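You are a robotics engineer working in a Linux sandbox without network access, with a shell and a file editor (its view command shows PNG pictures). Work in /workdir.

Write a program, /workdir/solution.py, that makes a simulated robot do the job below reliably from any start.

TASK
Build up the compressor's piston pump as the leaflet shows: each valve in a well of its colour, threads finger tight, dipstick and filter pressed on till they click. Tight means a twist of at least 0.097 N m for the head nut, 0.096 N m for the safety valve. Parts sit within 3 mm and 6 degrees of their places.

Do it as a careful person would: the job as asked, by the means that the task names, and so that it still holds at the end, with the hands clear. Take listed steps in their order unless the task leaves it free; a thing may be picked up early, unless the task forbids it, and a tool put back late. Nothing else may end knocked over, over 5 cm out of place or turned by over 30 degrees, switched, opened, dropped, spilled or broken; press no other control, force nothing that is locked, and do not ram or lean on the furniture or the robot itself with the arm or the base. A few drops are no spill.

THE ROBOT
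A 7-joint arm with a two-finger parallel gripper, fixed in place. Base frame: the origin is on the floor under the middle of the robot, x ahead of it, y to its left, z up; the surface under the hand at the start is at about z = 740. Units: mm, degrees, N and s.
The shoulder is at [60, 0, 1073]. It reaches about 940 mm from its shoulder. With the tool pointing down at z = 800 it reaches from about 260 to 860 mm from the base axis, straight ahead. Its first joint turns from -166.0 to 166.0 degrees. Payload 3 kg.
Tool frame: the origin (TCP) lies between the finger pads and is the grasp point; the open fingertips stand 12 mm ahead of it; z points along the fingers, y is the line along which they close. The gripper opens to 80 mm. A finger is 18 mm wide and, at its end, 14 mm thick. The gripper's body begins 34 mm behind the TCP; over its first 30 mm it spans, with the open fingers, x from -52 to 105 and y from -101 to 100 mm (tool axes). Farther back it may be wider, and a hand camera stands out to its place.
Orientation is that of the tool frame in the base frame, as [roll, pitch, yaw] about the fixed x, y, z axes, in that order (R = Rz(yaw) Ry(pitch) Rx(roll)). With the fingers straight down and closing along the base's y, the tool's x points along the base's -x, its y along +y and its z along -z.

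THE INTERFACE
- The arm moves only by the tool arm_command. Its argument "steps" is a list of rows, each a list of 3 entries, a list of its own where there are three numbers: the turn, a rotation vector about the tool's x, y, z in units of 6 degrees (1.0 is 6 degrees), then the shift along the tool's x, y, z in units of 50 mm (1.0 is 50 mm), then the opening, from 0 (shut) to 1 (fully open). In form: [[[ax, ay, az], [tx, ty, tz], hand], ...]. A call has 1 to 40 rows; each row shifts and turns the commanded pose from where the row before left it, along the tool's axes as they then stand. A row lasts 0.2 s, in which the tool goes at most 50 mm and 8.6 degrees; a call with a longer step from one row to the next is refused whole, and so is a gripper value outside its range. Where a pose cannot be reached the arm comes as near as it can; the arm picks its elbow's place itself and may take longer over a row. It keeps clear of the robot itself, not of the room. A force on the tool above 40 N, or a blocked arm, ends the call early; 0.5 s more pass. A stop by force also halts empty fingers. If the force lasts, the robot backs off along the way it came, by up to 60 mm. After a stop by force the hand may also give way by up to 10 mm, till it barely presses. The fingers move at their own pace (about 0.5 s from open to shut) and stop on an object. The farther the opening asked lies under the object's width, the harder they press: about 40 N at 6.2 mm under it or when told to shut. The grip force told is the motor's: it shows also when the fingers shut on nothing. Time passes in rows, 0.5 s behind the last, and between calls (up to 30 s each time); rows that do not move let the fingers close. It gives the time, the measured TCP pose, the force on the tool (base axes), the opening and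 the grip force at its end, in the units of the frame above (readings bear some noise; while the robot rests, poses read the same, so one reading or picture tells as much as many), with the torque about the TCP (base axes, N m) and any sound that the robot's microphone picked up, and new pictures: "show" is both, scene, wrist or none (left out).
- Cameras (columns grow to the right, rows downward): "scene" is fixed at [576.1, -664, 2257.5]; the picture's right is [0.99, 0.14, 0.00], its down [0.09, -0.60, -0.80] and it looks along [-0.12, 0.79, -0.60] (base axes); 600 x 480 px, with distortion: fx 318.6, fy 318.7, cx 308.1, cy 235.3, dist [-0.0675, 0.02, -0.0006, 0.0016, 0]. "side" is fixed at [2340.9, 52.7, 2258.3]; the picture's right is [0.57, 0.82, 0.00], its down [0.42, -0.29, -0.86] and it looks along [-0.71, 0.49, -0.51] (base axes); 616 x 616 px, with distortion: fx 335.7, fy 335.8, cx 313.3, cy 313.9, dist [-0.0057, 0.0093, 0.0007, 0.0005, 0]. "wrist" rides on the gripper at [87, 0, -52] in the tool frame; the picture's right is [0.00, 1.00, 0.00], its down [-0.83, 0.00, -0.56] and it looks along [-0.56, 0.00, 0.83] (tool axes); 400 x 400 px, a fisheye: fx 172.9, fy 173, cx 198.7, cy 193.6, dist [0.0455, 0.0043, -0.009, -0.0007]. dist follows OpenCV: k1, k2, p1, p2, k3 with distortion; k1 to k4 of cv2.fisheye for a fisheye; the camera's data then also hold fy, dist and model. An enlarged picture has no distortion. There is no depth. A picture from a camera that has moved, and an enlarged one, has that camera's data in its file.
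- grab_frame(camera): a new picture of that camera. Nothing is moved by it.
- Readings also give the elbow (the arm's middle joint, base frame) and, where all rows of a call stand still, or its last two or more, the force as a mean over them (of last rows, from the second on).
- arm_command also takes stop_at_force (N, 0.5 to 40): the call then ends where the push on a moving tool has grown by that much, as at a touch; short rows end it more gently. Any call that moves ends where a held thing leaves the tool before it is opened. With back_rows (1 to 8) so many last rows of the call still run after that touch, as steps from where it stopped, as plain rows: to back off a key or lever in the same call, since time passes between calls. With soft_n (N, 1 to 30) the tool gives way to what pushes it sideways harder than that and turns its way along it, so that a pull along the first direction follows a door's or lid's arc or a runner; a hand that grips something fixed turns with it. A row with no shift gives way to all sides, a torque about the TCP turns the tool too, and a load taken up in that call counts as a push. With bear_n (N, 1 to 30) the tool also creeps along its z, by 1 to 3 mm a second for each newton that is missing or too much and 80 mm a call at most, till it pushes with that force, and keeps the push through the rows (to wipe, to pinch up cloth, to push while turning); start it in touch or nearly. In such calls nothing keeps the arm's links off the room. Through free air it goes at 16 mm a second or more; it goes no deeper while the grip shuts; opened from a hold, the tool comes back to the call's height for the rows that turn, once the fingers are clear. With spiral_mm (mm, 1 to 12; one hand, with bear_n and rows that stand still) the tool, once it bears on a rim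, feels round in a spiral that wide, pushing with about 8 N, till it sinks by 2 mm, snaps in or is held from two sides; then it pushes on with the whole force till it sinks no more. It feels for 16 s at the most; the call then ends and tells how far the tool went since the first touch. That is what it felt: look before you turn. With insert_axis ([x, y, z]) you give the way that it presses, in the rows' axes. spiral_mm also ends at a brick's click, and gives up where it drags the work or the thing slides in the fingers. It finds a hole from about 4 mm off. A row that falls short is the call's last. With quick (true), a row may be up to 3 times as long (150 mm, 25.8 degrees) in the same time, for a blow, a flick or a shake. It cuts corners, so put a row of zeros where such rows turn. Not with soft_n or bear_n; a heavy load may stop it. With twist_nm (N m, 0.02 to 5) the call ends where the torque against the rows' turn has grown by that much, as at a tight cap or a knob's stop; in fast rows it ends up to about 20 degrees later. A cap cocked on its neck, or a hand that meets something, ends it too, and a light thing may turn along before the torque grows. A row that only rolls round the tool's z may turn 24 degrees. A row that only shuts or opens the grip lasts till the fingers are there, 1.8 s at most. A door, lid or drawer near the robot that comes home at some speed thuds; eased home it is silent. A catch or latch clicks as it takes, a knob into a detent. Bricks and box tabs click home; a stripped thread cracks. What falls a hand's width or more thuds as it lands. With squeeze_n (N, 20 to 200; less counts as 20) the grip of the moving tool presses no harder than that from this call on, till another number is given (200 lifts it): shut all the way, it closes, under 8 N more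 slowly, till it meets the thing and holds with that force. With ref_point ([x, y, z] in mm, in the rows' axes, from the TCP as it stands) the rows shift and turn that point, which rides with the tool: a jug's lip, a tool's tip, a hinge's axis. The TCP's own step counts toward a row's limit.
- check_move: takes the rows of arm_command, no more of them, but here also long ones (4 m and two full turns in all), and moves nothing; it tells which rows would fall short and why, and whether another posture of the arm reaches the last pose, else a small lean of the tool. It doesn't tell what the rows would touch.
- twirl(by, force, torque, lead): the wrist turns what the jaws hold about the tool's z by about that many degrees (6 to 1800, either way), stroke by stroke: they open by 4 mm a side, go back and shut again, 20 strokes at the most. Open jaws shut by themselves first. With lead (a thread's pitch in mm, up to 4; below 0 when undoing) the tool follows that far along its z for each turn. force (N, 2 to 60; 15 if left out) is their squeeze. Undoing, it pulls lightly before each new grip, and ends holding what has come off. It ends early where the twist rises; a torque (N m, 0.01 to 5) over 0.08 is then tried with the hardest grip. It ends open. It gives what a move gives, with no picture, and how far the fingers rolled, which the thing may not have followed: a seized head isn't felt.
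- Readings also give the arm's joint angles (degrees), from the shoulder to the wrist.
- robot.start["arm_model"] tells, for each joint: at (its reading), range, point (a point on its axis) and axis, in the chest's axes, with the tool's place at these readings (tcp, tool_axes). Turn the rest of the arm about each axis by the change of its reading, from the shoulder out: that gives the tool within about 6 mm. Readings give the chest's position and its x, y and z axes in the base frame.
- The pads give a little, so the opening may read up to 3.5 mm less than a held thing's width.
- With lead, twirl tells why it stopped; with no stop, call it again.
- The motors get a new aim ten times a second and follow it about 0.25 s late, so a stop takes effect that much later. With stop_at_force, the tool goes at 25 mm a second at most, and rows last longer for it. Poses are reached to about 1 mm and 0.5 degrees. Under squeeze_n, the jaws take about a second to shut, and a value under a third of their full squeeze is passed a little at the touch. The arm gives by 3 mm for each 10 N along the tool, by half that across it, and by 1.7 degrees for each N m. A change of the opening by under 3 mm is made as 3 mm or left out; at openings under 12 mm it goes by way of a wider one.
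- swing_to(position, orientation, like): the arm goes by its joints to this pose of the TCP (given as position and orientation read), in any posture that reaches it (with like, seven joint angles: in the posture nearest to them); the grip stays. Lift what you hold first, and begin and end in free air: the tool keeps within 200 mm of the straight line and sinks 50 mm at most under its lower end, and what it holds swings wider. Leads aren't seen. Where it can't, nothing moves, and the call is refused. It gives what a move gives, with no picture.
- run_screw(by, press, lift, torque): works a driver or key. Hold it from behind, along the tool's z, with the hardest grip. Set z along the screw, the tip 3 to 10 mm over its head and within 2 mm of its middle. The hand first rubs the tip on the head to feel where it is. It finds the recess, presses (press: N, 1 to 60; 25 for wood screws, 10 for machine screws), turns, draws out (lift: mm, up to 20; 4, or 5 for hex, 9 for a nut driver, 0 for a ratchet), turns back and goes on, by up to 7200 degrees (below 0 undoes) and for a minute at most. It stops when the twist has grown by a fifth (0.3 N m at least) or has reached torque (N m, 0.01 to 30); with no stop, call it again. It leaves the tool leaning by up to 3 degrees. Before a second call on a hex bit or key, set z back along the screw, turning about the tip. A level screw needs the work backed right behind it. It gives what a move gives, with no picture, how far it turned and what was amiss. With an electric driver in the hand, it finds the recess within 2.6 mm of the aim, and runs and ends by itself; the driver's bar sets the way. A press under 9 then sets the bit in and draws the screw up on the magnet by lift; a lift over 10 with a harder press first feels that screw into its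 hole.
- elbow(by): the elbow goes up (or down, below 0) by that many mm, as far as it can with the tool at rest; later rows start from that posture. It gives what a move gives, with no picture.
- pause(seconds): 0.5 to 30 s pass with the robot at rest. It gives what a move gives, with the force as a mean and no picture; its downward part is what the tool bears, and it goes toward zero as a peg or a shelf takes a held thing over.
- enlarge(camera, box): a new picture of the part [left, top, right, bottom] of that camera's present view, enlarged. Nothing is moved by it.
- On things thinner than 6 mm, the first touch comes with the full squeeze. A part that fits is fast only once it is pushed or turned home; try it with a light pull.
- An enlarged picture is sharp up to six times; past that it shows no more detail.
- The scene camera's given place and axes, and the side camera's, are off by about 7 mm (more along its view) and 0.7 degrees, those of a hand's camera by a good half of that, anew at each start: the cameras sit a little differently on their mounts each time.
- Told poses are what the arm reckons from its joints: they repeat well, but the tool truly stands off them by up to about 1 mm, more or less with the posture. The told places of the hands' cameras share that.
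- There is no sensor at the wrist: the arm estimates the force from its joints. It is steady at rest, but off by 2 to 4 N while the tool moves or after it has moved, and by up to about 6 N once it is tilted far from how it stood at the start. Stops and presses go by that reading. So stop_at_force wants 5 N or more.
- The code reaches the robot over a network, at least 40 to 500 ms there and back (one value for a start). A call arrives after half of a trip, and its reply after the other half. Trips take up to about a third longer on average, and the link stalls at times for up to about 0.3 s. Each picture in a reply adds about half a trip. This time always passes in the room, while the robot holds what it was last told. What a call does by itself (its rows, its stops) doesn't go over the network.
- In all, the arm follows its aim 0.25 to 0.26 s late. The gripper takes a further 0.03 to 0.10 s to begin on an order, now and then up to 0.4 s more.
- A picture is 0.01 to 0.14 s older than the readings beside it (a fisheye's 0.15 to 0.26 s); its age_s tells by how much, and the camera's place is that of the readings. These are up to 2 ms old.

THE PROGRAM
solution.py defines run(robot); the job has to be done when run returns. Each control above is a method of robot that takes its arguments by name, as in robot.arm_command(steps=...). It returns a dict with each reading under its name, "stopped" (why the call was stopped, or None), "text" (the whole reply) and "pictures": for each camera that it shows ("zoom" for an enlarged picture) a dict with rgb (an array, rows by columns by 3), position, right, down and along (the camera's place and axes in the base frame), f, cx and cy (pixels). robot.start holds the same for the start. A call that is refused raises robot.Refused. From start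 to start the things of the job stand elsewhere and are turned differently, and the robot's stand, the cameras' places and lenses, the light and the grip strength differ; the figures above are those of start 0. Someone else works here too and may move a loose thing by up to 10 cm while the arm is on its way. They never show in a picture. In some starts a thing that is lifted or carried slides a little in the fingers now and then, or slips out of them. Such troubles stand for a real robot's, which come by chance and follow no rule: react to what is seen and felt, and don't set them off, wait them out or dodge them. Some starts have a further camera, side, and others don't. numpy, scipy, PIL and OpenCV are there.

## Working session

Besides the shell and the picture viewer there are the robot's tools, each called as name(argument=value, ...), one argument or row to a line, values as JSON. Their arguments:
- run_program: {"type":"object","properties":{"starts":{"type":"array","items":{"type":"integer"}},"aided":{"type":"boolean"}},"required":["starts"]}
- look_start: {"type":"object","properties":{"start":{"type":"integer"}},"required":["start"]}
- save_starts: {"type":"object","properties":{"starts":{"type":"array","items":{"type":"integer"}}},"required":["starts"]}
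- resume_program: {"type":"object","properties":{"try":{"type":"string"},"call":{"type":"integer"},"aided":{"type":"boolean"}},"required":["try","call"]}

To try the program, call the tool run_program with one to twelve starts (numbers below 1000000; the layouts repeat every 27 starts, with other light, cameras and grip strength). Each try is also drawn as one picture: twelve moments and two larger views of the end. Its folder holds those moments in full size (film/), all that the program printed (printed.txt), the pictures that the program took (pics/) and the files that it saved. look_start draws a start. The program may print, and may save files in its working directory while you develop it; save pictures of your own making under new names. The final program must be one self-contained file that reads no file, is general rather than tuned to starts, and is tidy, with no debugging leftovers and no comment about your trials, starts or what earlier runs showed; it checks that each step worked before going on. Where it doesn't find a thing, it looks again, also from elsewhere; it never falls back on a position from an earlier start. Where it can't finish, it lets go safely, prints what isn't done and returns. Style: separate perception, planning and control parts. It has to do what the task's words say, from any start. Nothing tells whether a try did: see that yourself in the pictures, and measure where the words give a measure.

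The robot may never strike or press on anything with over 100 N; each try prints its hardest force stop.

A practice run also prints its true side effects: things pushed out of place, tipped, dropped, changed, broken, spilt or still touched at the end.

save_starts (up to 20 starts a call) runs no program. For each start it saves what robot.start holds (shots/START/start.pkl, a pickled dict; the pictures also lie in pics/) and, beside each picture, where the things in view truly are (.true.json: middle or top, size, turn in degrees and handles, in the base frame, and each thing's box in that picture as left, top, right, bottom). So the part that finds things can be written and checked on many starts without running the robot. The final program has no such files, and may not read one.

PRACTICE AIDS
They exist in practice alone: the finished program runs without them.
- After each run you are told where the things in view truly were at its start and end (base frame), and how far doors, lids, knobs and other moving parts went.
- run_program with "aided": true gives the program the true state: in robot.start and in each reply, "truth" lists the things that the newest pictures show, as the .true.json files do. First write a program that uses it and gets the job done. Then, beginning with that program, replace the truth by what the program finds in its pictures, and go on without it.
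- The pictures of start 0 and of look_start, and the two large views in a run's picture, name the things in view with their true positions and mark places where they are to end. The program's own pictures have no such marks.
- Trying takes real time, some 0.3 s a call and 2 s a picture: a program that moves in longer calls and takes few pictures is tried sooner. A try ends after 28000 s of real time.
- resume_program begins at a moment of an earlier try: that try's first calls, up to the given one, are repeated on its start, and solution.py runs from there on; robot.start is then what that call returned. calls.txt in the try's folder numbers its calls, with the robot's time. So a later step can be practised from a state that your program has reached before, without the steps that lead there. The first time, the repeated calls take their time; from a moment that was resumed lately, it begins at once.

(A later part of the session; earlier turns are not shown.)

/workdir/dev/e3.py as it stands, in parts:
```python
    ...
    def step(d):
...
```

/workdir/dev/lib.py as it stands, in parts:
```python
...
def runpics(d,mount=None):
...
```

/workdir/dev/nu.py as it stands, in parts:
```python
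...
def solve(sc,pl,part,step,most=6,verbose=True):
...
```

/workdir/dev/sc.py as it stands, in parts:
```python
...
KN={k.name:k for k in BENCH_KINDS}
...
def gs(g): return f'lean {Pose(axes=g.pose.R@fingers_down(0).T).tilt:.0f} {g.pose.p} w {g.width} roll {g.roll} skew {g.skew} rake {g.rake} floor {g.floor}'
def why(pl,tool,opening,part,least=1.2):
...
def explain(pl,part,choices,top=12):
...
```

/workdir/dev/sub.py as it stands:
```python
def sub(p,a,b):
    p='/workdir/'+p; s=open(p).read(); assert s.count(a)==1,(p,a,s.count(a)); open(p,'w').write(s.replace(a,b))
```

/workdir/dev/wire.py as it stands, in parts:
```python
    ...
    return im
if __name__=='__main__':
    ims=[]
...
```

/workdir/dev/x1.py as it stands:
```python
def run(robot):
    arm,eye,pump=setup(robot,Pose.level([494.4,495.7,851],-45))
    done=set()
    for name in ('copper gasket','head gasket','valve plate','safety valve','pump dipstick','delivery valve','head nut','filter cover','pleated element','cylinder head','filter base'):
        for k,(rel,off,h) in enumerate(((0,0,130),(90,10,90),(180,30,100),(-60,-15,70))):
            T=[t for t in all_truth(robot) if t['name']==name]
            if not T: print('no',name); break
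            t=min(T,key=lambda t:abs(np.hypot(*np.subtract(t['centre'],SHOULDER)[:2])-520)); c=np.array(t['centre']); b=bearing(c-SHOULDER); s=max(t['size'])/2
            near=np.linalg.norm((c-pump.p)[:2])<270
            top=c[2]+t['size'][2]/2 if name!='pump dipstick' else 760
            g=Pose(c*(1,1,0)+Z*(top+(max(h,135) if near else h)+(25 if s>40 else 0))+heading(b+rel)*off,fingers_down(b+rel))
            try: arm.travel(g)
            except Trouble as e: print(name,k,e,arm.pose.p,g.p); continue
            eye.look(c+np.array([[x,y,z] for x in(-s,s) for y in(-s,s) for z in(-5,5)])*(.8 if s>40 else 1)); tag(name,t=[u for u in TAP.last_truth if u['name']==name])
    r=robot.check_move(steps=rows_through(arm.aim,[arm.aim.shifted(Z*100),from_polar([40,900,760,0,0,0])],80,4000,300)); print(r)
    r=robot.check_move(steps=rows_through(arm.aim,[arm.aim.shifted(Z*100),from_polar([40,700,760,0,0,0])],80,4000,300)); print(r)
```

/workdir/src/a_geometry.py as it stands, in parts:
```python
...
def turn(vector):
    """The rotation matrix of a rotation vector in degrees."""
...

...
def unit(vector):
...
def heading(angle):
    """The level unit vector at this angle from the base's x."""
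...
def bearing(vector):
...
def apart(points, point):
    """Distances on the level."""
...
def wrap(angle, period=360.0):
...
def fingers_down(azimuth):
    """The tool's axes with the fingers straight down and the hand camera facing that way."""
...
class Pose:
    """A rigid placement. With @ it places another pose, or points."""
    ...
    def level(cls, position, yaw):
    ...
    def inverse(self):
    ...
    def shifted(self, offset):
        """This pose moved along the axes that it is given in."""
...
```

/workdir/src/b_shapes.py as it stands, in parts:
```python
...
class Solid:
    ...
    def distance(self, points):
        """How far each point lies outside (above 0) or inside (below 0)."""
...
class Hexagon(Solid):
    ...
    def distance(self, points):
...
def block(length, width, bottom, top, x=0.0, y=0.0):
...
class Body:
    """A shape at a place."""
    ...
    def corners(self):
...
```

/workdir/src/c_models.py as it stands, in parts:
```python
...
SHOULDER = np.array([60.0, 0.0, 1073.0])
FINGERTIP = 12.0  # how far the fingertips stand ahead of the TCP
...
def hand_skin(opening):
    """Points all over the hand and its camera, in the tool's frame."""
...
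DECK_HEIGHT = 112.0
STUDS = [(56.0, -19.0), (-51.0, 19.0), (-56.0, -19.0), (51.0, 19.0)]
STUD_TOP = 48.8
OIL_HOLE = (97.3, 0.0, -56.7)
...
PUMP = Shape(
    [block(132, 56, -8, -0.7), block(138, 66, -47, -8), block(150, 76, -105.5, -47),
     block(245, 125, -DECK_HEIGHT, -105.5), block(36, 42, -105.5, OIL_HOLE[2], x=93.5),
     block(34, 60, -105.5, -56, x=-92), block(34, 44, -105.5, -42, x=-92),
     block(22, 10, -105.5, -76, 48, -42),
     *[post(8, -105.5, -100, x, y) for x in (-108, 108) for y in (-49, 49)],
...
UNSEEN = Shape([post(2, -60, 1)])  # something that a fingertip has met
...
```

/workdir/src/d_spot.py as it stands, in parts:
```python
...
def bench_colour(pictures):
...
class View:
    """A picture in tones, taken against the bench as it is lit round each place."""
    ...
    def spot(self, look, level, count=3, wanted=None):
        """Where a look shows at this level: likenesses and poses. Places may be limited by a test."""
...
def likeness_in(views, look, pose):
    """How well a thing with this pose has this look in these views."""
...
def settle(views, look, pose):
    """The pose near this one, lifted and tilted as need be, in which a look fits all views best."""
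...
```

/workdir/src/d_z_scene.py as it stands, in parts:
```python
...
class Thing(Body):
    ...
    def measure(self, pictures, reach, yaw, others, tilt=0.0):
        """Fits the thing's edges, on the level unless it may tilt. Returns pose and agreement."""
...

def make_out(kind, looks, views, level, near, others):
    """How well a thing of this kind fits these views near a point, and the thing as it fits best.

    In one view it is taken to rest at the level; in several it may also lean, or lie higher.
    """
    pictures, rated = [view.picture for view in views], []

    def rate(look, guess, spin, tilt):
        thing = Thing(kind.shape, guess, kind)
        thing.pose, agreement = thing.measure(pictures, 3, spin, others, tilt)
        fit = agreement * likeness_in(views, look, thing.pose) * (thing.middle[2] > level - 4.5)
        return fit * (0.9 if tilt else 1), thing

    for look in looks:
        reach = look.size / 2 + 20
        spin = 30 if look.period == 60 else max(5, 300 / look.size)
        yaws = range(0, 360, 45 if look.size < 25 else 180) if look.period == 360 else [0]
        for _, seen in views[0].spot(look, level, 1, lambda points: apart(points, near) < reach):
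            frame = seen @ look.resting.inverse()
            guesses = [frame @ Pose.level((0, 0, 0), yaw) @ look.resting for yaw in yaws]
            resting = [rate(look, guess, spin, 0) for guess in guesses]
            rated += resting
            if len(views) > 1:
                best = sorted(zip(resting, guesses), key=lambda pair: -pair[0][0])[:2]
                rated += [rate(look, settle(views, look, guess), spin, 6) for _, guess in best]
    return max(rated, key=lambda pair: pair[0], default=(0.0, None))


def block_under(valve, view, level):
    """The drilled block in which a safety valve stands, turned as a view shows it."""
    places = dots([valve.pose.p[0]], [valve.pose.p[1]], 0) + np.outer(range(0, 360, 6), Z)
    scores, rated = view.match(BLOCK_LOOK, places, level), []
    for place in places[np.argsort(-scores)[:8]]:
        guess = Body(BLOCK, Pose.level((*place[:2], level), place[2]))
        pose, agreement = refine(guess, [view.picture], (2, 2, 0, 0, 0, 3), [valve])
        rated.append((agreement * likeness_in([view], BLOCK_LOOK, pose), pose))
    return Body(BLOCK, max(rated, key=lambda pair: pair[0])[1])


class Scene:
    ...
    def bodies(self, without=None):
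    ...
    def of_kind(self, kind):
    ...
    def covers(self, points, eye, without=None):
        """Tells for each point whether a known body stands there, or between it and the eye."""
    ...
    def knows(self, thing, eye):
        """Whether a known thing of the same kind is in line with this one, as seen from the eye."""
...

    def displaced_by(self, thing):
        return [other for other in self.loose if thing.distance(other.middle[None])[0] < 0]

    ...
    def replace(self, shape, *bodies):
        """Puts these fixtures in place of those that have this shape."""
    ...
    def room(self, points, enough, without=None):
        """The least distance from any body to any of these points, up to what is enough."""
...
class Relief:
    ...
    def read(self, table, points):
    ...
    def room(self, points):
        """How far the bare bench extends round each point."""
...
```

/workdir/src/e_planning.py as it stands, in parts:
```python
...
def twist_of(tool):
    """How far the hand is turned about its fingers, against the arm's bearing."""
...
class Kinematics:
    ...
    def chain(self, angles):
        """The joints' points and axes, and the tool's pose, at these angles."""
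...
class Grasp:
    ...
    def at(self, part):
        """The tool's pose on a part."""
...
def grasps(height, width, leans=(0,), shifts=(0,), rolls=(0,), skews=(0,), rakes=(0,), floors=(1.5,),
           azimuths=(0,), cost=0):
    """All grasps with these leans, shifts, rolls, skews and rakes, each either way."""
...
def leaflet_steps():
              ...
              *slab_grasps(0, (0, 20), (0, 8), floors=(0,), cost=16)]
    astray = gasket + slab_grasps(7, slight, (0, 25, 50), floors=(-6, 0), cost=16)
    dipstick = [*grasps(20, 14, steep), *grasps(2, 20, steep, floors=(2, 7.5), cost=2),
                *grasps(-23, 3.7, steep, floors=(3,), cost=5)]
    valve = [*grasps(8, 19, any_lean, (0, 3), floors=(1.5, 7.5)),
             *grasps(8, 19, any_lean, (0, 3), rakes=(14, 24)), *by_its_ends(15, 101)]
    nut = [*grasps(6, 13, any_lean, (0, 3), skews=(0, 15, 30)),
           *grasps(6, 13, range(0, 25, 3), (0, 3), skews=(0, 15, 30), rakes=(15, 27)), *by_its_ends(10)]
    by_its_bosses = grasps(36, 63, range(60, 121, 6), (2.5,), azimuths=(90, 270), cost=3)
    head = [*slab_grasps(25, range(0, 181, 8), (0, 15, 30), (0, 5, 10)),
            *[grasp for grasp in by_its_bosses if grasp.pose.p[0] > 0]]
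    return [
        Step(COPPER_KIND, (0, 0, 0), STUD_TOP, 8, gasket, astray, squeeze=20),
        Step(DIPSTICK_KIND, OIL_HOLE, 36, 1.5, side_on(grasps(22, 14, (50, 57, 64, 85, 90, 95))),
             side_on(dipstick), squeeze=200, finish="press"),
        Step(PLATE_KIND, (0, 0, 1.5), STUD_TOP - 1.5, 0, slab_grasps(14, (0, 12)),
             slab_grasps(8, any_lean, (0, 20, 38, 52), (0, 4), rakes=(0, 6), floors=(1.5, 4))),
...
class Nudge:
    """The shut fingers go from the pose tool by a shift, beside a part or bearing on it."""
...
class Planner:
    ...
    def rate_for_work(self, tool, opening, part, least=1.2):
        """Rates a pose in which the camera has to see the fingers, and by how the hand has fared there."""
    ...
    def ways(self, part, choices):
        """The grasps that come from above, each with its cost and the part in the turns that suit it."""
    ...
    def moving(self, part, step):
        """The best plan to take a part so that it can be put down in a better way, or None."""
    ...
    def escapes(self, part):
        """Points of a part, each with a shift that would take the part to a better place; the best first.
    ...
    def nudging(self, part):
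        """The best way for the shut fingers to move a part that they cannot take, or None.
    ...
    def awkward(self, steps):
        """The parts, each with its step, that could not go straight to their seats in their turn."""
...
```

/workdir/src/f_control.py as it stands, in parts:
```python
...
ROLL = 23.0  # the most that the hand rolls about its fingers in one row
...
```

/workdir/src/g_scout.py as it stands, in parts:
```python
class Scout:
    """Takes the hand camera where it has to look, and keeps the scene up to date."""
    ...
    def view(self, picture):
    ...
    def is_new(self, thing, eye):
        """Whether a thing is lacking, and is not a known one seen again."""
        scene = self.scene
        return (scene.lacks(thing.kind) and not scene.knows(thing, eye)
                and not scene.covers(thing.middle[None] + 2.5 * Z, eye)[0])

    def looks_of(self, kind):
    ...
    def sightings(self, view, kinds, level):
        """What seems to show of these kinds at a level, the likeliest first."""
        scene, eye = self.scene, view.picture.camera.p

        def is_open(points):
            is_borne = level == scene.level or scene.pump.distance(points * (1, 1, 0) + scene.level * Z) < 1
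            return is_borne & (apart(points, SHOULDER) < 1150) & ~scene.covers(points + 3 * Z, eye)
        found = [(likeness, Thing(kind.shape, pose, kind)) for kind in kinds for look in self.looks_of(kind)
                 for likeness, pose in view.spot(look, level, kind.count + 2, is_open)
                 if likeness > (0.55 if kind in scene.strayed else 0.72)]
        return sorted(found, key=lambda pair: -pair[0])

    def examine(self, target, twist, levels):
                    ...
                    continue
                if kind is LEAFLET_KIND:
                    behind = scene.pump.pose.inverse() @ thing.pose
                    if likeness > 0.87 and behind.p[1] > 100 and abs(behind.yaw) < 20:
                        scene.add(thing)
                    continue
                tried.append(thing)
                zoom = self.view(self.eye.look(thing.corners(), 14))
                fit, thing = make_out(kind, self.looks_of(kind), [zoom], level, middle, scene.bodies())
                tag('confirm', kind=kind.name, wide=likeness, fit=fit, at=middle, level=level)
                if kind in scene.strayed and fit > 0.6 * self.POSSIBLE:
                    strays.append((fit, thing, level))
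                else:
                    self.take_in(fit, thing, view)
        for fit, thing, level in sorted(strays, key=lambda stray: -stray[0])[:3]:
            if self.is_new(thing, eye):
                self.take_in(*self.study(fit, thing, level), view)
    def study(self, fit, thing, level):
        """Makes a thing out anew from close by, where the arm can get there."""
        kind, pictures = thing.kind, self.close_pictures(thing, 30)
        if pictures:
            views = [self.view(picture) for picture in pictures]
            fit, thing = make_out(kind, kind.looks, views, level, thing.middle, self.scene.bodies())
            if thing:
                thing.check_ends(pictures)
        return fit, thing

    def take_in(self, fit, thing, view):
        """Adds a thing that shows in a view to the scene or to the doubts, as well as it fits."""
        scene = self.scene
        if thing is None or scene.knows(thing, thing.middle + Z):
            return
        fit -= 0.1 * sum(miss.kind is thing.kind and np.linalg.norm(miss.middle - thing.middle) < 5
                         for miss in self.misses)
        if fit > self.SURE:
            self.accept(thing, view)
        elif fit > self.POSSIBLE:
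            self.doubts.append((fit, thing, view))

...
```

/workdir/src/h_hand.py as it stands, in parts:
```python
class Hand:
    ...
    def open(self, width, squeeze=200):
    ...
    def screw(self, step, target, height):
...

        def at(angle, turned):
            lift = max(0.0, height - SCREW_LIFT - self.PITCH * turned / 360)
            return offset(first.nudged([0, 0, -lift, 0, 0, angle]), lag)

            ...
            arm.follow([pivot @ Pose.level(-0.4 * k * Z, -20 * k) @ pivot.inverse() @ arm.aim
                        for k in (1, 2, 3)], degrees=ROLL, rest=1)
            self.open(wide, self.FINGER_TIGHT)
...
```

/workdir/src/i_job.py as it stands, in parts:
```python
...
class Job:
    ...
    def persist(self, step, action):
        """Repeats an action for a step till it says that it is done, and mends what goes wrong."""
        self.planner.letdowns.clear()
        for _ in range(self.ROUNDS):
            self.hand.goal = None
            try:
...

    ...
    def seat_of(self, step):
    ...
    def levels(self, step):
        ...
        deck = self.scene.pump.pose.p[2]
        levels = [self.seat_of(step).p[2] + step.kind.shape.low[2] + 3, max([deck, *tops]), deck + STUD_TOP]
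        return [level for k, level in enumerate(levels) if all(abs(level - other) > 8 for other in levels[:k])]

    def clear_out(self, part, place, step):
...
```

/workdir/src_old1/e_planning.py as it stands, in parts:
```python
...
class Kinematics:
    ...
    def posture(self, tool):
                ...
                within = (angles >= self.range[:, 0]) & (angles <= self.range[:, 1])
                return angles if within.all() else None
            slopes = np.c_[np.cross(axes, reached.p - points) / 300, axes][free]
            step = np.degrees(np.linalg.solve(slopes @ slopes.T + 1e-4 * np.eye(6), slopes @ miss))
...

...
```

```bash
cd /workdir/dev; cp -r ../src ../src_old7; cat > mo.py <<'E'
"replays the close studies of strays"
from sc import *
import os
def cases(r):
    P,log=runpics(r); wide=[p for p in P if np.allclose(log[p.n]['args']['box'],Scout.WIDE)]
    first=next(k for k,e in enumerate(log) if any(t[0]=='pumpag' for t in e.get('tags',[])))
    colour=bench_colour([p for p in wide if p.n<first]); scenes=[n for n,e in enumerate(log) if any(k=='scene' for k,v in e.get('tags',[]))]; conf=[]; seen=[]
    for n,e in enumerate(log):
        for k,v in e.get('tags',[]):
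            if k=='confirm': conf.append(v)
            if k=='studied':
                pics=[p for p in P if n-4<=p.n<=n and 'confirm' not in p.tags and p not in wide]
                nxt=next((m for m in scenes if m>=n),None)
                if len(pics)<2 or nxt is None: continue
                kind=KN[v['kind']]; mid=Body(kind.shape,Pose(*v['pose'])).middle
                if any(kk is kind and np.linalg.norm(m-mid)<12 and n-nn<400 for kk,m,nn in seen): continue
                seen.append((kind,mid,n))
                c=min((c for c in conf[-40:] if c['kind']==v['kind']),key=lambda c:np.linalg.norm(c['at']-mid))
                try: sc,_,steps=at(r,nxt)
                except Exception: continue
                sc.colour=colour; sc.loose=[o for o in sc.loose if not(o.kind is kind and np.linalg.norm(o.middle-mid)<12)]
                T=[t for p in pics for t in p.truth or [] if t['name'].split()[-1]==kind.name.split()[-1] and ('valve' not in kind.name or t['name'][0]=={'b':'i','r':'d','s':'s'}[kind.name[0]])] if 'plate' not in kind.name else [t for p in pics for t in p.truth or [] if t['name']=='valve plate']
                t=min(T,key=lambda t:np.linalg.norm(t['centre']-mid),default=None)
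                yield dict(r=r,n=n,kind=kind,pics=pics,level=c['level'],near=mid,sc=sc,fit=v['fit'],t=t)
def job(r):
    out=[]
    for c in cases(r):
        if ONLY and not ONLY(c): continue
        views=[View(p,c['sc'].colour,c['sc'].level) for p in c['pics']]; t0=time.time()
        fit,th=make_out(c['kind'],c['kind'].looks,views,c['level'],c['near'],c['sc'])
        t=c['t']; old=t and np.linalg.norm(t['centre']-c['near']); err=t and th and np.linalg.norm(t['centre']-th.middle)
        out.append((r,c['n'],c['kind'].name,c['fit'],fit,old,err,t and t['tilt'],th and th.pose.tilt,(c['sc'].pump.pose.inverse()@c['near']).round(),time.time()-t0))
    return out
ONLY=None
if __name__=='__main__':
    from multiprocessing import Pool
    R=[d.split('/')[-1].replace('_start','.') for a in sys.argv[2:] for d in sorted(glob.glob(f'../runs/{a}*'))]
    with Pool(2) as p: O=[x for o in p.map(job,R,1) for x in o]
    pickle.dump(O,open(sys.argv[1],'wb'))
E
python - <<'E'
from sub import sub
sub('src/c_models.py','''block(150, 76, -105.5, -47),
     block(245, 125, -DECK_HEIGHT, -105.5), block(36, 42, -105.5, OIL_HOLE[2], x=93.5),''','''block(150, 87.5, -105.5, SHELF),
     block(245, 125, -DECK_HEIGHT, -105.5), block(38, 46, -105.5, OIL_HOLE[2], x=94),''')
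sub('src/c_models.py','block(138, 66, -47, -8)','block(138, 66, SHELF, -8)')
sub('src/c_models.py','block(22, 10, -105.5, -76, 48, -42)','block(21, 10, -105.5, -73, 45, -44)')
sub('src/c_models.py','''STUDS = [(56''','''SHELF = -47.0  # the top of the crankcase
STUDS = [(56''')
s=open('/workdir/src/d_z_scene.py').read()
a=s.index('def make_out('); b=s.index('def block_under')
s=s[:a]+'''def make_out(kind, looks, views, level, near, scene):
    """How well a further thing of this kind fits these views near a point, and the thing as it fits best.

    In one view it is taken to rest at the level; in several it may also lean, or lie higher.
    """
    pictures, rated = [view.picture for view in views], []

    def rate(look, guess, tilt):
        thing, spin = Thing(kind.shape, guess, kind), 30 if look.period == 60 else max(5, 300 / look.size)
        thing.pose, agreement = thing.measure(pictures, 3, spin, scene.bodies(), tilt)
        is_possible = thing.middle[2] > level - 4.5 and not scene.rules_out(thing)
        return is_possible * agreement * likeness_in(views, look, thing.pose) * (0.9 if tilt else 1), thing, look

    for look in looks:
        def is_open(points):
            return ((apart(points, near) < look.size / 2 + 20)
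                    & ~scene.covers(points + 3 * Z, pictures[0].camera.p))
        yaws = range(0, 360, 45 if look.size < 25 else 180) if look.period == 360 else [0]
        for _, seen in views[0].spot(look, level, 1, is_open):
            frame = seen @ look.resting.inverse()
            guesses = [frame @ Pose.level((0, 0, 0), yaw) @ look.resting for yaw in yaws]
            resting = [rate(look, guess, 0) for guess in guesses]
            rated += resting
            if len(views) > 1:
                best = sorted(zip(resting, guesses), key=lambda pair: -pair[0][0])[:2]
                rated += [rate(look, settle(views, look, guess), 6) for _, guess in best]
    for _ in range(2 if rated and len(views) > 1 else 0):
        _, thing, look = max(rated, key=lambda entry: entry[0])
        rated.append(rate(look, thing.pose, 12))
    return max(rated, key=lambda entry: entry[0], default=(0.0, None))[:2]


'''+s[b:]
open('/workdir/src/d_z_scene.py','w').write(s)
sub('src/d_z_scene.py','''    def displaced_by(self, thing):''','''    def rules_out(self, thing):
        """Whether a thing would be within the pump's body, or is a known one."""
        middle = thing.middle
        return (middle[2] < self.pump.pose.p[2] and self.pump.distance(middle[None])[0] < 0
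                or self.knows(thing, middle + Z))

    def displaced_by(self, thing):''')
sub('src/g_scout.py','level, middle, scene.bodies())','level, middle, scene)')
sub('src/g_scout.py','thing.middle, self.scene.bodies())','thing.middle, self.scene)')
sub('src/g_scout.py','''        if thing is None or scene.knows(thing, thing.middle + Z):
            return
        fit -=''','''        if thing is None:
            return
        fit -=''')
sub('src/g_scout.py','''        scene = self.scene
        if thing is None:''','''        if thing is None:''')
s=open('/workdir/src/g_scout.py').read()
a=s.index('        def is_open(points):'); b=s.index('        return sorted(found, key=lambda pair: -pair[0])')
s=s[:a]+'''        def is_open(look, points):
            gaps = [body.distance(points * (1, 1, 0) + level * Z) for body in (scene.pump, *scene.fitted)]
            is_borne = level == scene.level or np.min(gaps, axis=0) < look.size / 2 + 5
            return is_borne & (apart(points, SHOULDER) < 1150) & ~scene.covers(points + 3 * Z, eye)
        found = [(likeness, Thing(kind.shape, pose, kind)) for kind in kinds for look in self.looks_of(kind)
                 for likeness, pose in view.spot(look, level, kind.count + 2, functools.partial(is_open, look))
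                 if likeness > (0.55 if kind in scene.strayed else 0.72)]
'''+s[b:]
open('/workdir/src/g_scout.py','w').write(s)
sub('src/i_job.py','''        levels = [self.seat_of(step).p[2] + step.kind.shape.low[2] + 3, max([deck, *tops]), deck + STUD_TOP]
''','''        levels = [self.seat_of(step).p[2] + step.kind.shape.low[2] + 3, max([deck, *tops]),
                  deck + STUD_TOP, deck + SHELF, deck + OIL_HOLE[2]]
''')
sub('src/h_hand.py','''for k in (1, 2, 3)], degrees=ROLL, rest=1)''','''for k in (1, 2, 3)], rest=1)''')
sub('src/e_planning.py','by_its_bosses = grasps(36, 63, range(60, 121, 6)','by_its_bosses = grasps(37.5, 63, range(60, 121, 6)')
sub('src/i_job.py','''            self.planner.letdowns.clear()
            raise Missing''','''            self.planner.letdowns.clear()
            self.scene.replace(UNSEEN)
            raise Missing''')
E
grep -n "def knows" -A6 ../src/d_z_scene.py; (OMP_NUM_THREADS=1 timeout 560 python mo.py mo1.pkl 045_start45 045_start39 045_start46 045_start32 2>&1 | tail -5); cat > mos.py <<'E'
import pickle,sys,numpy as np
O=pickle.load(open(sys.argv[1],'rb')); f=lambda v:'  -' if v is None else '%3.0f'%v
T=[o for o in O if o[5] is not None and min(o[5],o[6] if o[6] is not None else 99)<7]; F=[o for o in O if not any(o is t for t in T)]
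print(len(T),'true',len(F),'false; cpu',np.mean([o[-1] for o in O]).round(1))
for o in sorted(T,key=lambda o:o[4])[:int(sys.argv[2])]: print('T',*o[:3],'%.2f>%.2f'%o[3:5],'err %.1f>%.1f'%(o[5],o[6] if o[6] is not None else 99),'tilt',f(o[7]),f(o[8]),o[9])
for o in sorted(F,key=lambda o:-o[4])[:int(sys.argv[3])]: print('F',*o[:3],'%.2f>%.2f'%o[3:5],'err',f(o[5]),f(o[6]),'tilt',f(o[8]),o[9])
E
python mos.py mo1.pkl 30 12
```

```text
99:    def knows(self, thing, eye):
100-        """Whether a known thing of the same kind is in line with this one, as seen from the eye."""
101-        ray = unit(eye - thing.middle)
102-        return any(other.kind is thing.kind and np.linalg.norm(np.cross(other.middle - thing.middle, ray)) < 9
103-                   for other in self.loose + self.fitted)
104-
105-    def rules_out(self, thing):
29 true 30 false; cpu 3.7
T 045.32 557 head nut 0.24>0.00 err 3.8>3.8 tilt   0   0 [ 56. -20.  47.]
T 045.39 563 blue valve 0.43>0.43 err 1.6>1.5 tilt 101 103 [  80. -101. -102.]
T 045.32 771 head nut 0.50>0.50 err 0.7>0.7 tilt   0   0 [ 121. -175. -107.]
T 045.46 317 blue valve 0.51>0.52 err 0.9>0.9 tilt 101  99 [ 181. -174. -102.]
T 045.32 359 red valve 0.55>0.55 err 0.5>0.5 tilt 101 103 [  89. -162. -102.]
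T 045.46 268 blue valve 0.55>0.55 err 1.1>1.1 tilt 180 179 [ 296.   22. -103.]
T 045.46 115 filter cover 0.56>0.56 err 0.8>0.8 tilt   0   0 [ 281. -128.  -97.]
T 045.45 537 blue valve 0.57>0.59 err 1.9>1.9 tilt   0   0 [-11.  -5.  20.]
T 045.32 579 head nut 0.59>0.59 err 1.4>1.4 tilt  90  90 [  12. -160. -105.]
T 045.46 452 blue valve 0.60>0.60 err 1.1>1.1 tilt   0   1 [-29. -58. -97.]
T 045.39 321 blue valve 0.60>0.61 err 1.2>1.1 tilt 101 101 [  65. -129. -102.]
T 045.45 596 red valve 0.35>0.61 err 2.6>2.2 tilt  28  27 [ 20. -11.  16.]
T 045.32 333 red valve 0.63>0.63 err 1.8>1.8 tilt 180 180 [  98. -197. -103.]
T 045.39 277 valve plate 0.64>0.64 err 1.8>1.8 tilt   0   1 [-242.   29. -106.]
T 045.32 469 head nut 0.64>0.65 err 1.3>1.3 tilt   0   0 [  55. -123. -106.]
T 045.32 156 dipstick 0.67>0.67 err 1.4>1.4 tilt  95  95 [-283.  103. -101.]
T 045.39 736 blue valve 0.69>0.69 err 2.2>2.2 tilt   0   1 [ 393.  -11. -104.]
T 045.32 206 valve plate 0.70>0.70 err 0.8>0.8 tilt   0   0 [-478.  133. -107.]
T 045.46 91 dipstick 0.70>0.70 err 0.9>0.9 tilt  95  95 [-181.   30. -101.]
T 045.46 174 dipstick 0.70>0.71 err 0.9>0.9 tilt  95  95 [-146.  -62. -101.]
T 045.32 229 valve plate 0.72>0.72 err 0.4>0.4 tilt   0   0 [-140.  130. -107.]
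T 045.45 183 dipstick 0.74>0.75 err 2.3>2.3 tilt  95  95 [-229. -130. -101.]
T 045.46 223 valve plate 0.76>0.76 err 0.6>0.6 tilt   0   0 [-279.   90. -107.]
T 045.39 228 dipstick 0.76>0.76 err 2.0>2.0 tilt  95  96 [ -87. -174. -101.]
T 045.46 371 blue valve 0.79>0.80 err 1.0>1.0 tilt   0   0 [ -34. -117. -103.]
T 045.39 149 copper gasket 0.80>0.80 err 1.4>1.4 tilt   6   6 [-107.  -86. -107.]
T 045.45 139 copper gasket 0.83>0.83 err 1.5>1.5 tilt   7   7 [-116. -151. -103.]
T 045.32 110 copper gasket 0.84>0.84 err 0.2>0.2 tilt   0   0 [ -57. -162. -111.]
T 045.39 171 copper gasket 0.87>0.87 err 1.0>1.0 tilt   0   0 [-110. -105. -111.]
F 045.45 717 red valve 0.41>0.46 err 153 153 tilt  17 [ 107.  -18. -113.]
F 045.46 688 blue valve 0.45>0.43 err 142 142 tilt 176 [ 112.  -53. -114.]
F 045.45 701 red valve 0.36>0.42 err 147 146 tilt 169 [-112.  -52. -113.]
F 045.45 314 blue valve 0.27>0.39 err 158 157 tilt  96 [ 113.   53. -110.]
F 045.45 864 red valve 0.39>0.39 err 131 155 tilt 173 [  49.   34. -105.]
F 045.45 666 red valve 0.34>0.38 err 134 130 tilt 173 [ -94.  -52. -114.]
F 045.46 409 blue valve 0.30>0.33 err  38  38 tilt  16 [-18.  12.  10.]
F 045.45 449 blue valve 0.28>0.31 err 151 151 tilt 171 [  74.  -54. -114.]
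F 045.45 330 blue valve 0.33>0.30 err 172 173 tilt 171 [-112.  -52. -112.]
F 045.45 383 blue valve 0.24>0.29 err 169 166 tilt  32 [ 111.  -54. -116.]
F 045.39 487 blue valve 0.26>0.27 err 247 247 tilt 170 [-111.   52. -113.]
F 045.39 390 blue valve 0.20>0.26 err 189 186 tilt  14 [-21.  10.  11.]
```

```bash
cd /workdir/dev; python - <<'E'
from sub import sub
sub('src/d_z_scene.py','''        middle = thing.middle
        return (middle[2] <''','''        middle = np.r_[thing.middle[:2], max(thing.middle[2], self.level + 3)]
        return (middle[2] <''')
E
sed -n '/def escapes/,/def awkward/p' ../src/e_planning.py; python - <<'E'
from sc import *
for r,n in (('045.31',906),('045.46',452),('045.38',1084)):
    sc,pl,steps=at(r,n); step=steps[0]; P=sc.of_kind(step.kind); part=min(P,key=lambda p:apart(p.middle,sc.pump.pose.p))
    print(r,step.kind.name,(sc.pump.pose.inverse()@part.middle).round(),part.pose.tilt); explain(pl,part,step.spare); t=time.time(); p=pl.moving(part,step); print(p and gs(p.grasp),time.time()-t)
E
```

```text
    def escapes(self, part):
        """Points of a part, each with a shift that would take the part to a better place; the best first.

        Parts that are much smaller may be shoved aside.
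        """
        scene, skin, found = copy.copy(self.scene), part.shape.skin(8), []
        scene.loose = [other for other in scene.loose if other.shape.radius > part.shape.radius / 4]
        relief, least = Relief(scene, part), min(scene.room(part.pose @ skin, 1, part), 0) - 2
        sizes = part.shape.high - part.shape.low
        along = part.pose.R[:, np.argmax(sizes)] * sizes.max() * (1, 1, 0)
        shares = (0, 0.35, -0.35) if np.linalg.norm(along) > 40 else (0,)
        for share, angle, length in itertools.product(shares, range(0, 360, 20), (20, 40, 75, 130)):
            point, shift = part.middle + share * along, length * heading(angle)
            *passed, end = slide(part, point, shift)
            points = end.pose @ skin
            rooms = [scene.room(body.pose @ skin, 30, part) for body in (*passed, end)]
            if min(rooms) > least and relief.room(end.middle[None])[0] > 0:
                far = max(0, apart(points, SHOULDER).min() - 620) + max(0, 450 - radius_of(end.middle))
                merit = rooms[-1] / 2 + scene.room(points + 90 * Z, 110, part) / 2 - far / 3 - 10 * abs(share)
                found.append((merit, point, shift))
        return sorted(found, key=lambda escape: -escape[0])

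    def nudging(self, part):
        """The best way for the shut fingers to move a part that they cannot take, or None.

        They push it from the side where they can, or else bear on its top and draw it along.
        """
        best, nudge, skin, top = -np.inf, None, hand_skin(2), part.corners()[:, 2].max()
        pump = self.scene.pump.pose
        styles = [(floor, pump.R @ fingers_down(azimuth) @ turn(lean * Y), abs(lean) / 5 + cost)
                  for floor, cost in ((1.5, 0), (8.5, 3), (None, 15)) if top > part.bottom + 3 + (floor or -3)
                  for azimuth in range(0, 360, 30) for lean in (0, -8, -15, -25, -35, -45, 20)]
        for merit, point, shift in self.escapes(part)[:60]:
            for floor, axes, cost in sorted(styles, key=lambda style: style[2]):
                cost += abs(wrap(bearing(axes[:, 1]) - bearing(shift), 90)) / 8 * bool(floor)
                if best >= merit - cost + self.BEST:
                    continue
                tool = Pose(point, axes) @ Pose(-FINGERTIP * Z)
                tool = tool.shifted((part.bottom + (floor or 0) - (tool @ skin)[:, 2].min()) * Z)
                while part.room(tool @ skin, 3) < (3 if floor else 0.5):
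                    tool = tool.shifted(-3 * unit(shift) if floor else 2 * Z)
                rating = self.rate_for_work(tool, 2, part)
                if rating is not None and best < merit - cost + rating and all(
                        self.rate(tool.shifted(share * shift), 2, part) for share in (1, 0.6, 0.3)):
                    best, nudge = merit - cost + rating, Nudge(tool, shift, bears=not floor)
        return nudge

    def awkward(self, steps):
045.31 head nut [  36.  -57. -100.] 0.29092251580915485
1365 ways [("['PUMP']", 7560), ('floor', 630)]
None 73.8638117313385
045.46 blue valve [-29. -58. -97.] 0.5076484714048507
414 ways [("['PUMP']", 7024), ('floor', 2700), ('reach', 19), ("['VALVE_PLATE']", 7), ('ascent', 6)]
None 52.47159814834595
045.38 cylinder head [657. 123. -84.] 89.99999999999999
22 ways [('self', 18), ('reach', 4)]
None 0.12047004699707031
```

```bash
cd /workdir/dev; python - <<'E'
from sc import *
sc,pl,steps=at('045.46',452); step=steps[0]; part=min(sc.of_kind(step.kind),key=lambda p:apart(p.middle,sc.pump.pose.p))
K=pl.kinematics; print(K.range)
def raw(tool):
    angles=np.array([bearing(tool.p-SHOULDER),20,0,100,0,60,-twist_of(tool)]); free=[0,1,3,4,5,6]
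    for _ in range(60):
        points,axes,reached=K.chain(angles); miss=np.r_[(tool.p-reached.p)/300,cv2.Rodrigues(tool.R@reached.R.T)[0][:,0]]
        if np.abs(miss).max()<1e-3: return angles.round()
        slopes=np.c_[np.cross(axes,reached.p-points)/300,axes][free]; s=np.degrees(np.linalg.solve(slopes@slopes.T+1e-4*np.eye(6),slopes@miss)); angles[free]+=s/max(1,np.abs(s).max()/20)
for cost,g,guises in pl.ways(part,step.spare):
    for gu in guises:
        tool=g.at(gu); w=why(pl,tool,g.opening,part)
        if w in('reach','ascent'): print(w,gs(g),round(wrap(tool.yaw-sc.pump.pose.yaw)),raw(tool))
E
grep -n "singular" -r ../src | head
```

```text
[[-158.  158.]
 [ -93.   93.]
 [-158.  158.]
 [  32.  168.]
 [-158.  158.]
 [ -27.  173.]
 [-203.  113.]]
ascent lean 42 [-3.  0.  8.] w 19 roll 0 skew 0 rake 0 floor 7.5 -90 [  30.   28.    0.  131.  154.   23. -166.]
ascent lean 36 [-3.  0.  8.] w 19 roll 0 skew 0 rake 0 floor 1.5 -90 [  32.   30.    0.  127.  149.   15. -160.]
ascent lean 36 [-3.  0.  8.] w 19 roll 0 skew 0 rake 0 floor 7.5 -90 [  32.   29.    0.  128.  148.   15. -159.]
reach lean 30 [-3.  0.  8.] w 19 roll 0 skew 0 rake 0 floor 1.5 -90 [  35.   31.    0.  125.  139.    8. -147.]
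reach lean 30 [-3.  0.  8.] w 19 roll 0 skew 0 rake 0 floor 7.5 -90 [  35.   31.    0.  126.  137.    8. -146.]
reach lean 36 [3. 0. 8.] w 19 roll 0 skew 0 rake 0 floor 7.5 90 [  32.   29.    0.  128.  148.   15. -339.]
reach lean 42 [3. 0. 8.] w 19 roll 0 skew 0 rake 0 floor 1.5 90 [  30.   29.    0.  131.  154.   24. -347.]
reach lean 42 [3. 0. 8.] w 19 roll 0 skew 0 rake 0 floor 7.5 90 [  30.   28.    0.  131.  154.   23. -346.]
reach lean 48 [3. 0. 8.] w 19 roll 0 skew 0 rake 0 floor 1.5 90 [  29.   29.    0.  134.  157.   32. -350.]
reach lean 48 [3. 0. 8.] w 19 roll 0 skew 0 rake 0 floor 7.5 90 [  29.   28.    0.  134.  156.   32. -350.]
reach lean 54 [3. 0. 8.] w 19 roll 0 skew 0 rake 0 floor 1.5 89 [  27.   29.    0.  137.  158.   41. -353.]
reach lean 54 [3. 0. 8.] w 19 roll 0 skew 0 rake 0 floor 7.5 89 [  28.   28.    0.  137.  158.   41. -353.]
reach lean 60 [3. 0. 8.] w 19 roll 0 skew 0 rake 0 floor 7.5 89 [  26.   29.    0.  140.  158.   50. -355.]
ascent lean 36 [-3.  0.  8.] w 19 roll 0 skew 0 rake -14 floor 1.5 -90 [  31.   31.    0.  127.  146.   16. -158.]
ascent lean 36 [-3.  0.  8.] w 19 roll 0 skew 0 rake 14 floor 1.5 -90 [  34.   30.    0.  128.  152.   15. -162.]
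ascent lean 36 [-3.  0.  8.] w 19 roll 0 skew 0 rake 24 floor 1.5 -90 [  35.   30.    0.  128.  154.   15. -163.]
reach lean 30 [-3.  0.  8.] w 19 roll 0 skew 0 rake -14 floor 1.5 -90 [  33.   32.    0.  125.  135.    9. -145.]
reach lean 30 [-3.  0.  8.] w 19 roll 0 skew 0 rake 14 floor 1.5 -90 [  36.   31.    0.  125.  142.    8. -150.]
reach lean 30 [-3.  0.  8.] w 19 roll 0 skew 0 rake 24 floor 1.5 -90 [  37.   31.    0.  125.  145.    8. -152.]
reach lean 42 [3. 0. 8.] w 19 roll 0 skew 0 rake -14 floor 1.5 90 [  32.   29.    0.  131.  157.   24. -348.]
reach lean 42 [3. 0. 8.] w 19 roll 0 skew 0 rake 14 floor 1.5 90 [  29.   30.    0.  130.  151.   24. -345.]
reach lean 48 [3. 0. 8.] w 19 roll 0 skew 0 rake -14 floor 1.5 90 [  31.   29.    0.  135.  159.   32. -352.]
reach lean 48 [3. 0. 8.] w 19 roll 0 skew 0 rake 14 floor 1.5 90 [  27.   29.    0.  133.  154.   32. -349.]
reach lean 54 [3. 0. 8.] w 19 roll 0 skew 0 rake -14 floor 1.5 89 [  29.   29.    0.  138.  160.   41. -354.]
reach lean 54 [3. 0. 8.] w 19 roll 0 skew 0 rake 14 floor 1.5 89 [  26.   30.    0.  136.  156.   41. -352.]
../src/e_planning.py:74:                is_singular = abs(angles[5]) < 12 and abs(angles[4]) > 30
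../src/e_planning.py:75:                return angles if within.all() and not is_singular else None
```

```bash
cd /workdir/dev; python - <<'E'
import glob,pickle,numpy as np,collections
C=collections.Counter()
for d in sorted(glob.glob('../runs/0[2-4]*')):
    try: log=pickle.load(open(d+'/log.pkl','rb'))
    except Exception: continue
    prev=None
    for n,e in enumerate(log):
        r=e.get('reply') or {}
        if 'joint angles' not in r: continue
        q=np.array(r['joint angles'])
        if prev is not None and e['name']=='arm_command' and (min(q[5],prev[5])<14):
            bad=('out of reach' in r['text']) or (r['stopped'] and 'as was asked' not in r['stopped'] and 'left the tool' not in r['stopped'])
            k=(int(np.clip(min(abs(q[5]),abs(prev[5]))//4*4,0,12)),bool(q[5]*prev[5]<0),bool(max(abs(q[4]),abs(prev[4]))>30)); C[k,bool(bad)]+=1
            if bad: print(d[8:],n,prev.round(),q.round(),r['text'].split('\n')[-1][:110])
        prev=q
for k in sorted(C): print(k,C[k])
E
```

```text
025_start2 6 [  33.    6.   12.  156.  -14.  -27. -175.] [  18.   16.   31.  155.    1.  -33. -192.] chest axes: [[1.0, 0.0, 0.0], [0.0, 1.0, 0.0], [0.0, 0.0, 1.0]]
032_start12 67 [  26.   25.  -23.  139. -110.  -29.   44.] [ -27.   12.   41.  130. -163.  -33.  103.] chest axes: [[1.0, 0.0, 0.0002], [0.0, 1.0, 0.0], [-0.0002, 0.0, 1.0]]
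032_start12 69 [ -27.   12.   41.  130. -163.  -32.  103.] [ -27.   11.   41.  130. -163.  -33.  103.] chest axes: [[1.0, 0.0, 0.0], [0.0, 1.0, 0.0], [0.0, 0.0, 1.0]]
032_start12 70 [ -27.   11.   41.  130. -163.  -33.  103.] [ -32.   11.   46.  131. -164.  -33.  104.] chest axes: [[1.0, 0.0, 0.0], [0.0, 1.0, 0.0], [0.0, 0.0, 1.0]]
042_start11 128 [ 55.  17.   0. 160.  -3.   4. -48.] [ 55.  17.   0. 159.  -3.   4. -48.] stopped in row 3: the force on the tool passed its limit at 74 N (the readings are from after the stop); the c
042_start11 146 [ 53.  14.   2. 160.  -2.   7. -48.] [ 54.  17.   1. 159.  -3.   4. -48.] stopped in row 10: the force on the tool passed its limit at 40 N (the readings are from after the stop); the 
042_start11 147 [ 54.  17.   1. 159.  -3.   4. -48.] [ 54.  17.   1. 159.  -3.   4. -48.] stopped in row 2: the force on the tool passed its limit at 49 N (the readings are from after the stop); the c
042_start11 367 [ 53.  13.   2. 160.  -2.   7. -48.] [ 54.  17.   1. 159.  -3.   4. -48.] stopped in row 11: the force on the tool passed its limit at 40 N (the readings are from after the stop); the 
042_start11 368 [ 54.  17.   1. 159.  -3.   4. -48.] [ 54.  17.   1. 158.  -3.   4. -48.] stopped in row 2: the force on the tool passed its limit at 54 N (the readings are from after the stop); the c
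042_start11 422 [ 54.  17.   1. 159.  -3.   4. -48.] [ 54.  18.   1. 158.  -3.   5. -47.] stopped in row 3: the force on the tool passed its limit at 89 N (the readings are from after the stop); the c
042_start11 476 [ 54.  17.   1. 159.  -6.   4. -45.] [ 54.  18.   1. 158.  -6.   4. -45.] stopped in row 3: the force on the tool passed its limit at 68 N (the readings are from after the stop); the c
042_start11 506 [ 54.  17.   1. 158.  -3.   4. -48.] [ 54.  18.   1. 158.  -3.   4. -48.] stopped in row 3: the force on the tool passed its limit at 74 N (the readings are from after the stop); the c
042_start11 525 [ 54.  17.   1. 158.  -0.   4. -50.] [ 54.  18.   1. 156.  -0.   6. -49.] stopped in row 5: the force on the tool passed its limit at 41 N (the readings are from after the stop); the c
042_start11 560 [ 55.  18.   0. 157.  -2.   5. -48.] [ 55.  18.   0. 156.  -3.   6. -47.] stopped in row 4: the force on the tool passed its limit at 59 N (the readings are from after the stop); the c
((0, False, False), False) 231
((0, False, False), True) 4
((0, False, True), False) 18
((0, True, False), False) 36
((0, True, True), False) 2
((4, False, False), False) 451
((4, False, False), True) 6
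((4, False, True), False) 41
((4, True, False), False) 12
((4, True, True), False) 5
((8, False, False), False) 715
((8, False, True), False) 84
((8, True, False), False) 10
((8, True, True), False) 1
((12, False, False), False) 526
((12, False, False), True) 1
((12, False, True), False) 68
((12, False, True), True) 3
((12, True, False), False) 5
((12, True, True), False) 7
```

```bash
cd /workdir/dev; python - <<'E'
from sub import sub
sub('src/e_planning.py','''                is_singular = abs(angles[5]) < 12 and abs(angles[4]) > 30
                return angles if within.all() and not is_singular else None
''','''                return angles if within.all() else None
''')
s=open('/workdir/src/e_planning.py').read()
a=s.index('    def nudging(self, part):'); b=s.index('    def awkward(')
s=s[:a]+'''    def nudging(self, part):
        """The best way for the shut fingers to move a part that they cannot take, or None.

        They push it from the side where they can, or else bear on its top and draw it along.
        """
        best, nudge, skin, top = -np.inf, None, hand_skin(2)[::3], part.corners()[:, 2].max()
        turns = [(abs(lean) / 5 + abs(roll) / 3, fingers_down(azimuth) @ turn(lean * Y) @ turn(roll * X))
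                 for azimuth in self.scene.pump.pose.yaw + np.arange(0, 360, 30)
                 for lean, roll in [*itertools.product((0, -8, -15, -23, -30, -37, -45, 20), [0]),
                                    *itertools.product((0, -12, -24), (20, -20))]]
        styles = [(cost + more, axes, floor, aside)
                  for more, floor, aside in ((0, 1.5, 0), (3, 8.5, 0), (6, 1.5, 7), (15, None, 0))
                  if top > part.bottom + 3 + (floor or -3) for cost, axes in turns]
        for merit, point, shift in self.escapes(part)[:60]:
            for cost, axes, floor, aside in sorted(styles, key=lambda style: style[0]):
                cost += abs(wrap(bearing(axes[:, 1]) - bearing(shift), 90)) / 8 * bool(floor)
                if best >= merit - cost + self.BEST:
                    continue
                tool = Pose(point + aside * unit(axes[:, 0]), axes) @ Pose(-FINGERTIP * Z)
                tool = tool.shifted((part.bottom + (floor or 0) - (tool @ skin)[:, 2].min()) * Z)
                while part.room(tool @ skin, 4) < (4 if floor else 0.5):
                    tool = tool.shifted(-4 * unit(shift) if floor else 2 * Z)
                rating = self.rate_for_work(tool, 2, part)
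                if rating is not None and best < merit - cost + rating and all(
                        self.rate(tool.shifted(share * shift), 2, part) for share in (1, 0.6, 0.3)):
                    best, nudge = merit - cost + rating, Nudge(tool, shift, bears=not floor)
        return nudge

'''+s[b:]
open('/workdir/src/e_planning.py','w').write(s)
sub('src/e_planning.py','''point, shift = part.middle + share * along, length * heading(angle)''','''point, shift = part.middle + share * along, length * heading(scene.pump.pose.yaw + angle)''')
E
grep -n "def fingers_down" -A5 ../src/a_geometry.py; cat > t1.py <<'E'
from nu import *
r,n=sys.argv[1],int(sys.argv[2])
sc,pl,steps=at(r,n); step=steps[0]; P=sc.of_kind(step.kind); part=min(P,key=lambda p:apart(p.middle,sc.pump.pose.p))
t=time.time(); print(r,step.kind.name,(sc.pump.pose.inverse()@part.middle).round(),*solve(sc,pl,part,step)[1],time.time()-t,sep='\n    ')
E
export OMP_NUM_THREADS=1; (timeout 550 python t1.py 045.31 906 &  timeout 550 python t1.py 045.46 452; wait)
```

```text
60:def fingers_down(azimuth):
61-    """The tool's axes with the fingers straight down and the hand camera facing that way."""
62-    return turn(azimuth * Z) @ np.diag([-1.0, 1.0, -1.0])
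63-
64-
65-class Pose:
045.46
    blue valve
    [-29. -58. -97.]
    MOVE lean 30 [-3.  0.  8.] w 19 roll 0 skew 0 rake 0 floor 1.5
    42.6222665309906
045.31
    head nut
    [  36.  -57. -100.]
    side lean 30 at [-26.  -2.  11.] by [ 70. -26.   0.] 67+127s
    MOVE lean 18 [-3.  0.  6.] w 13 roll 0 skew 15 rake 0 floor 1.5
    206.13181948661804
```

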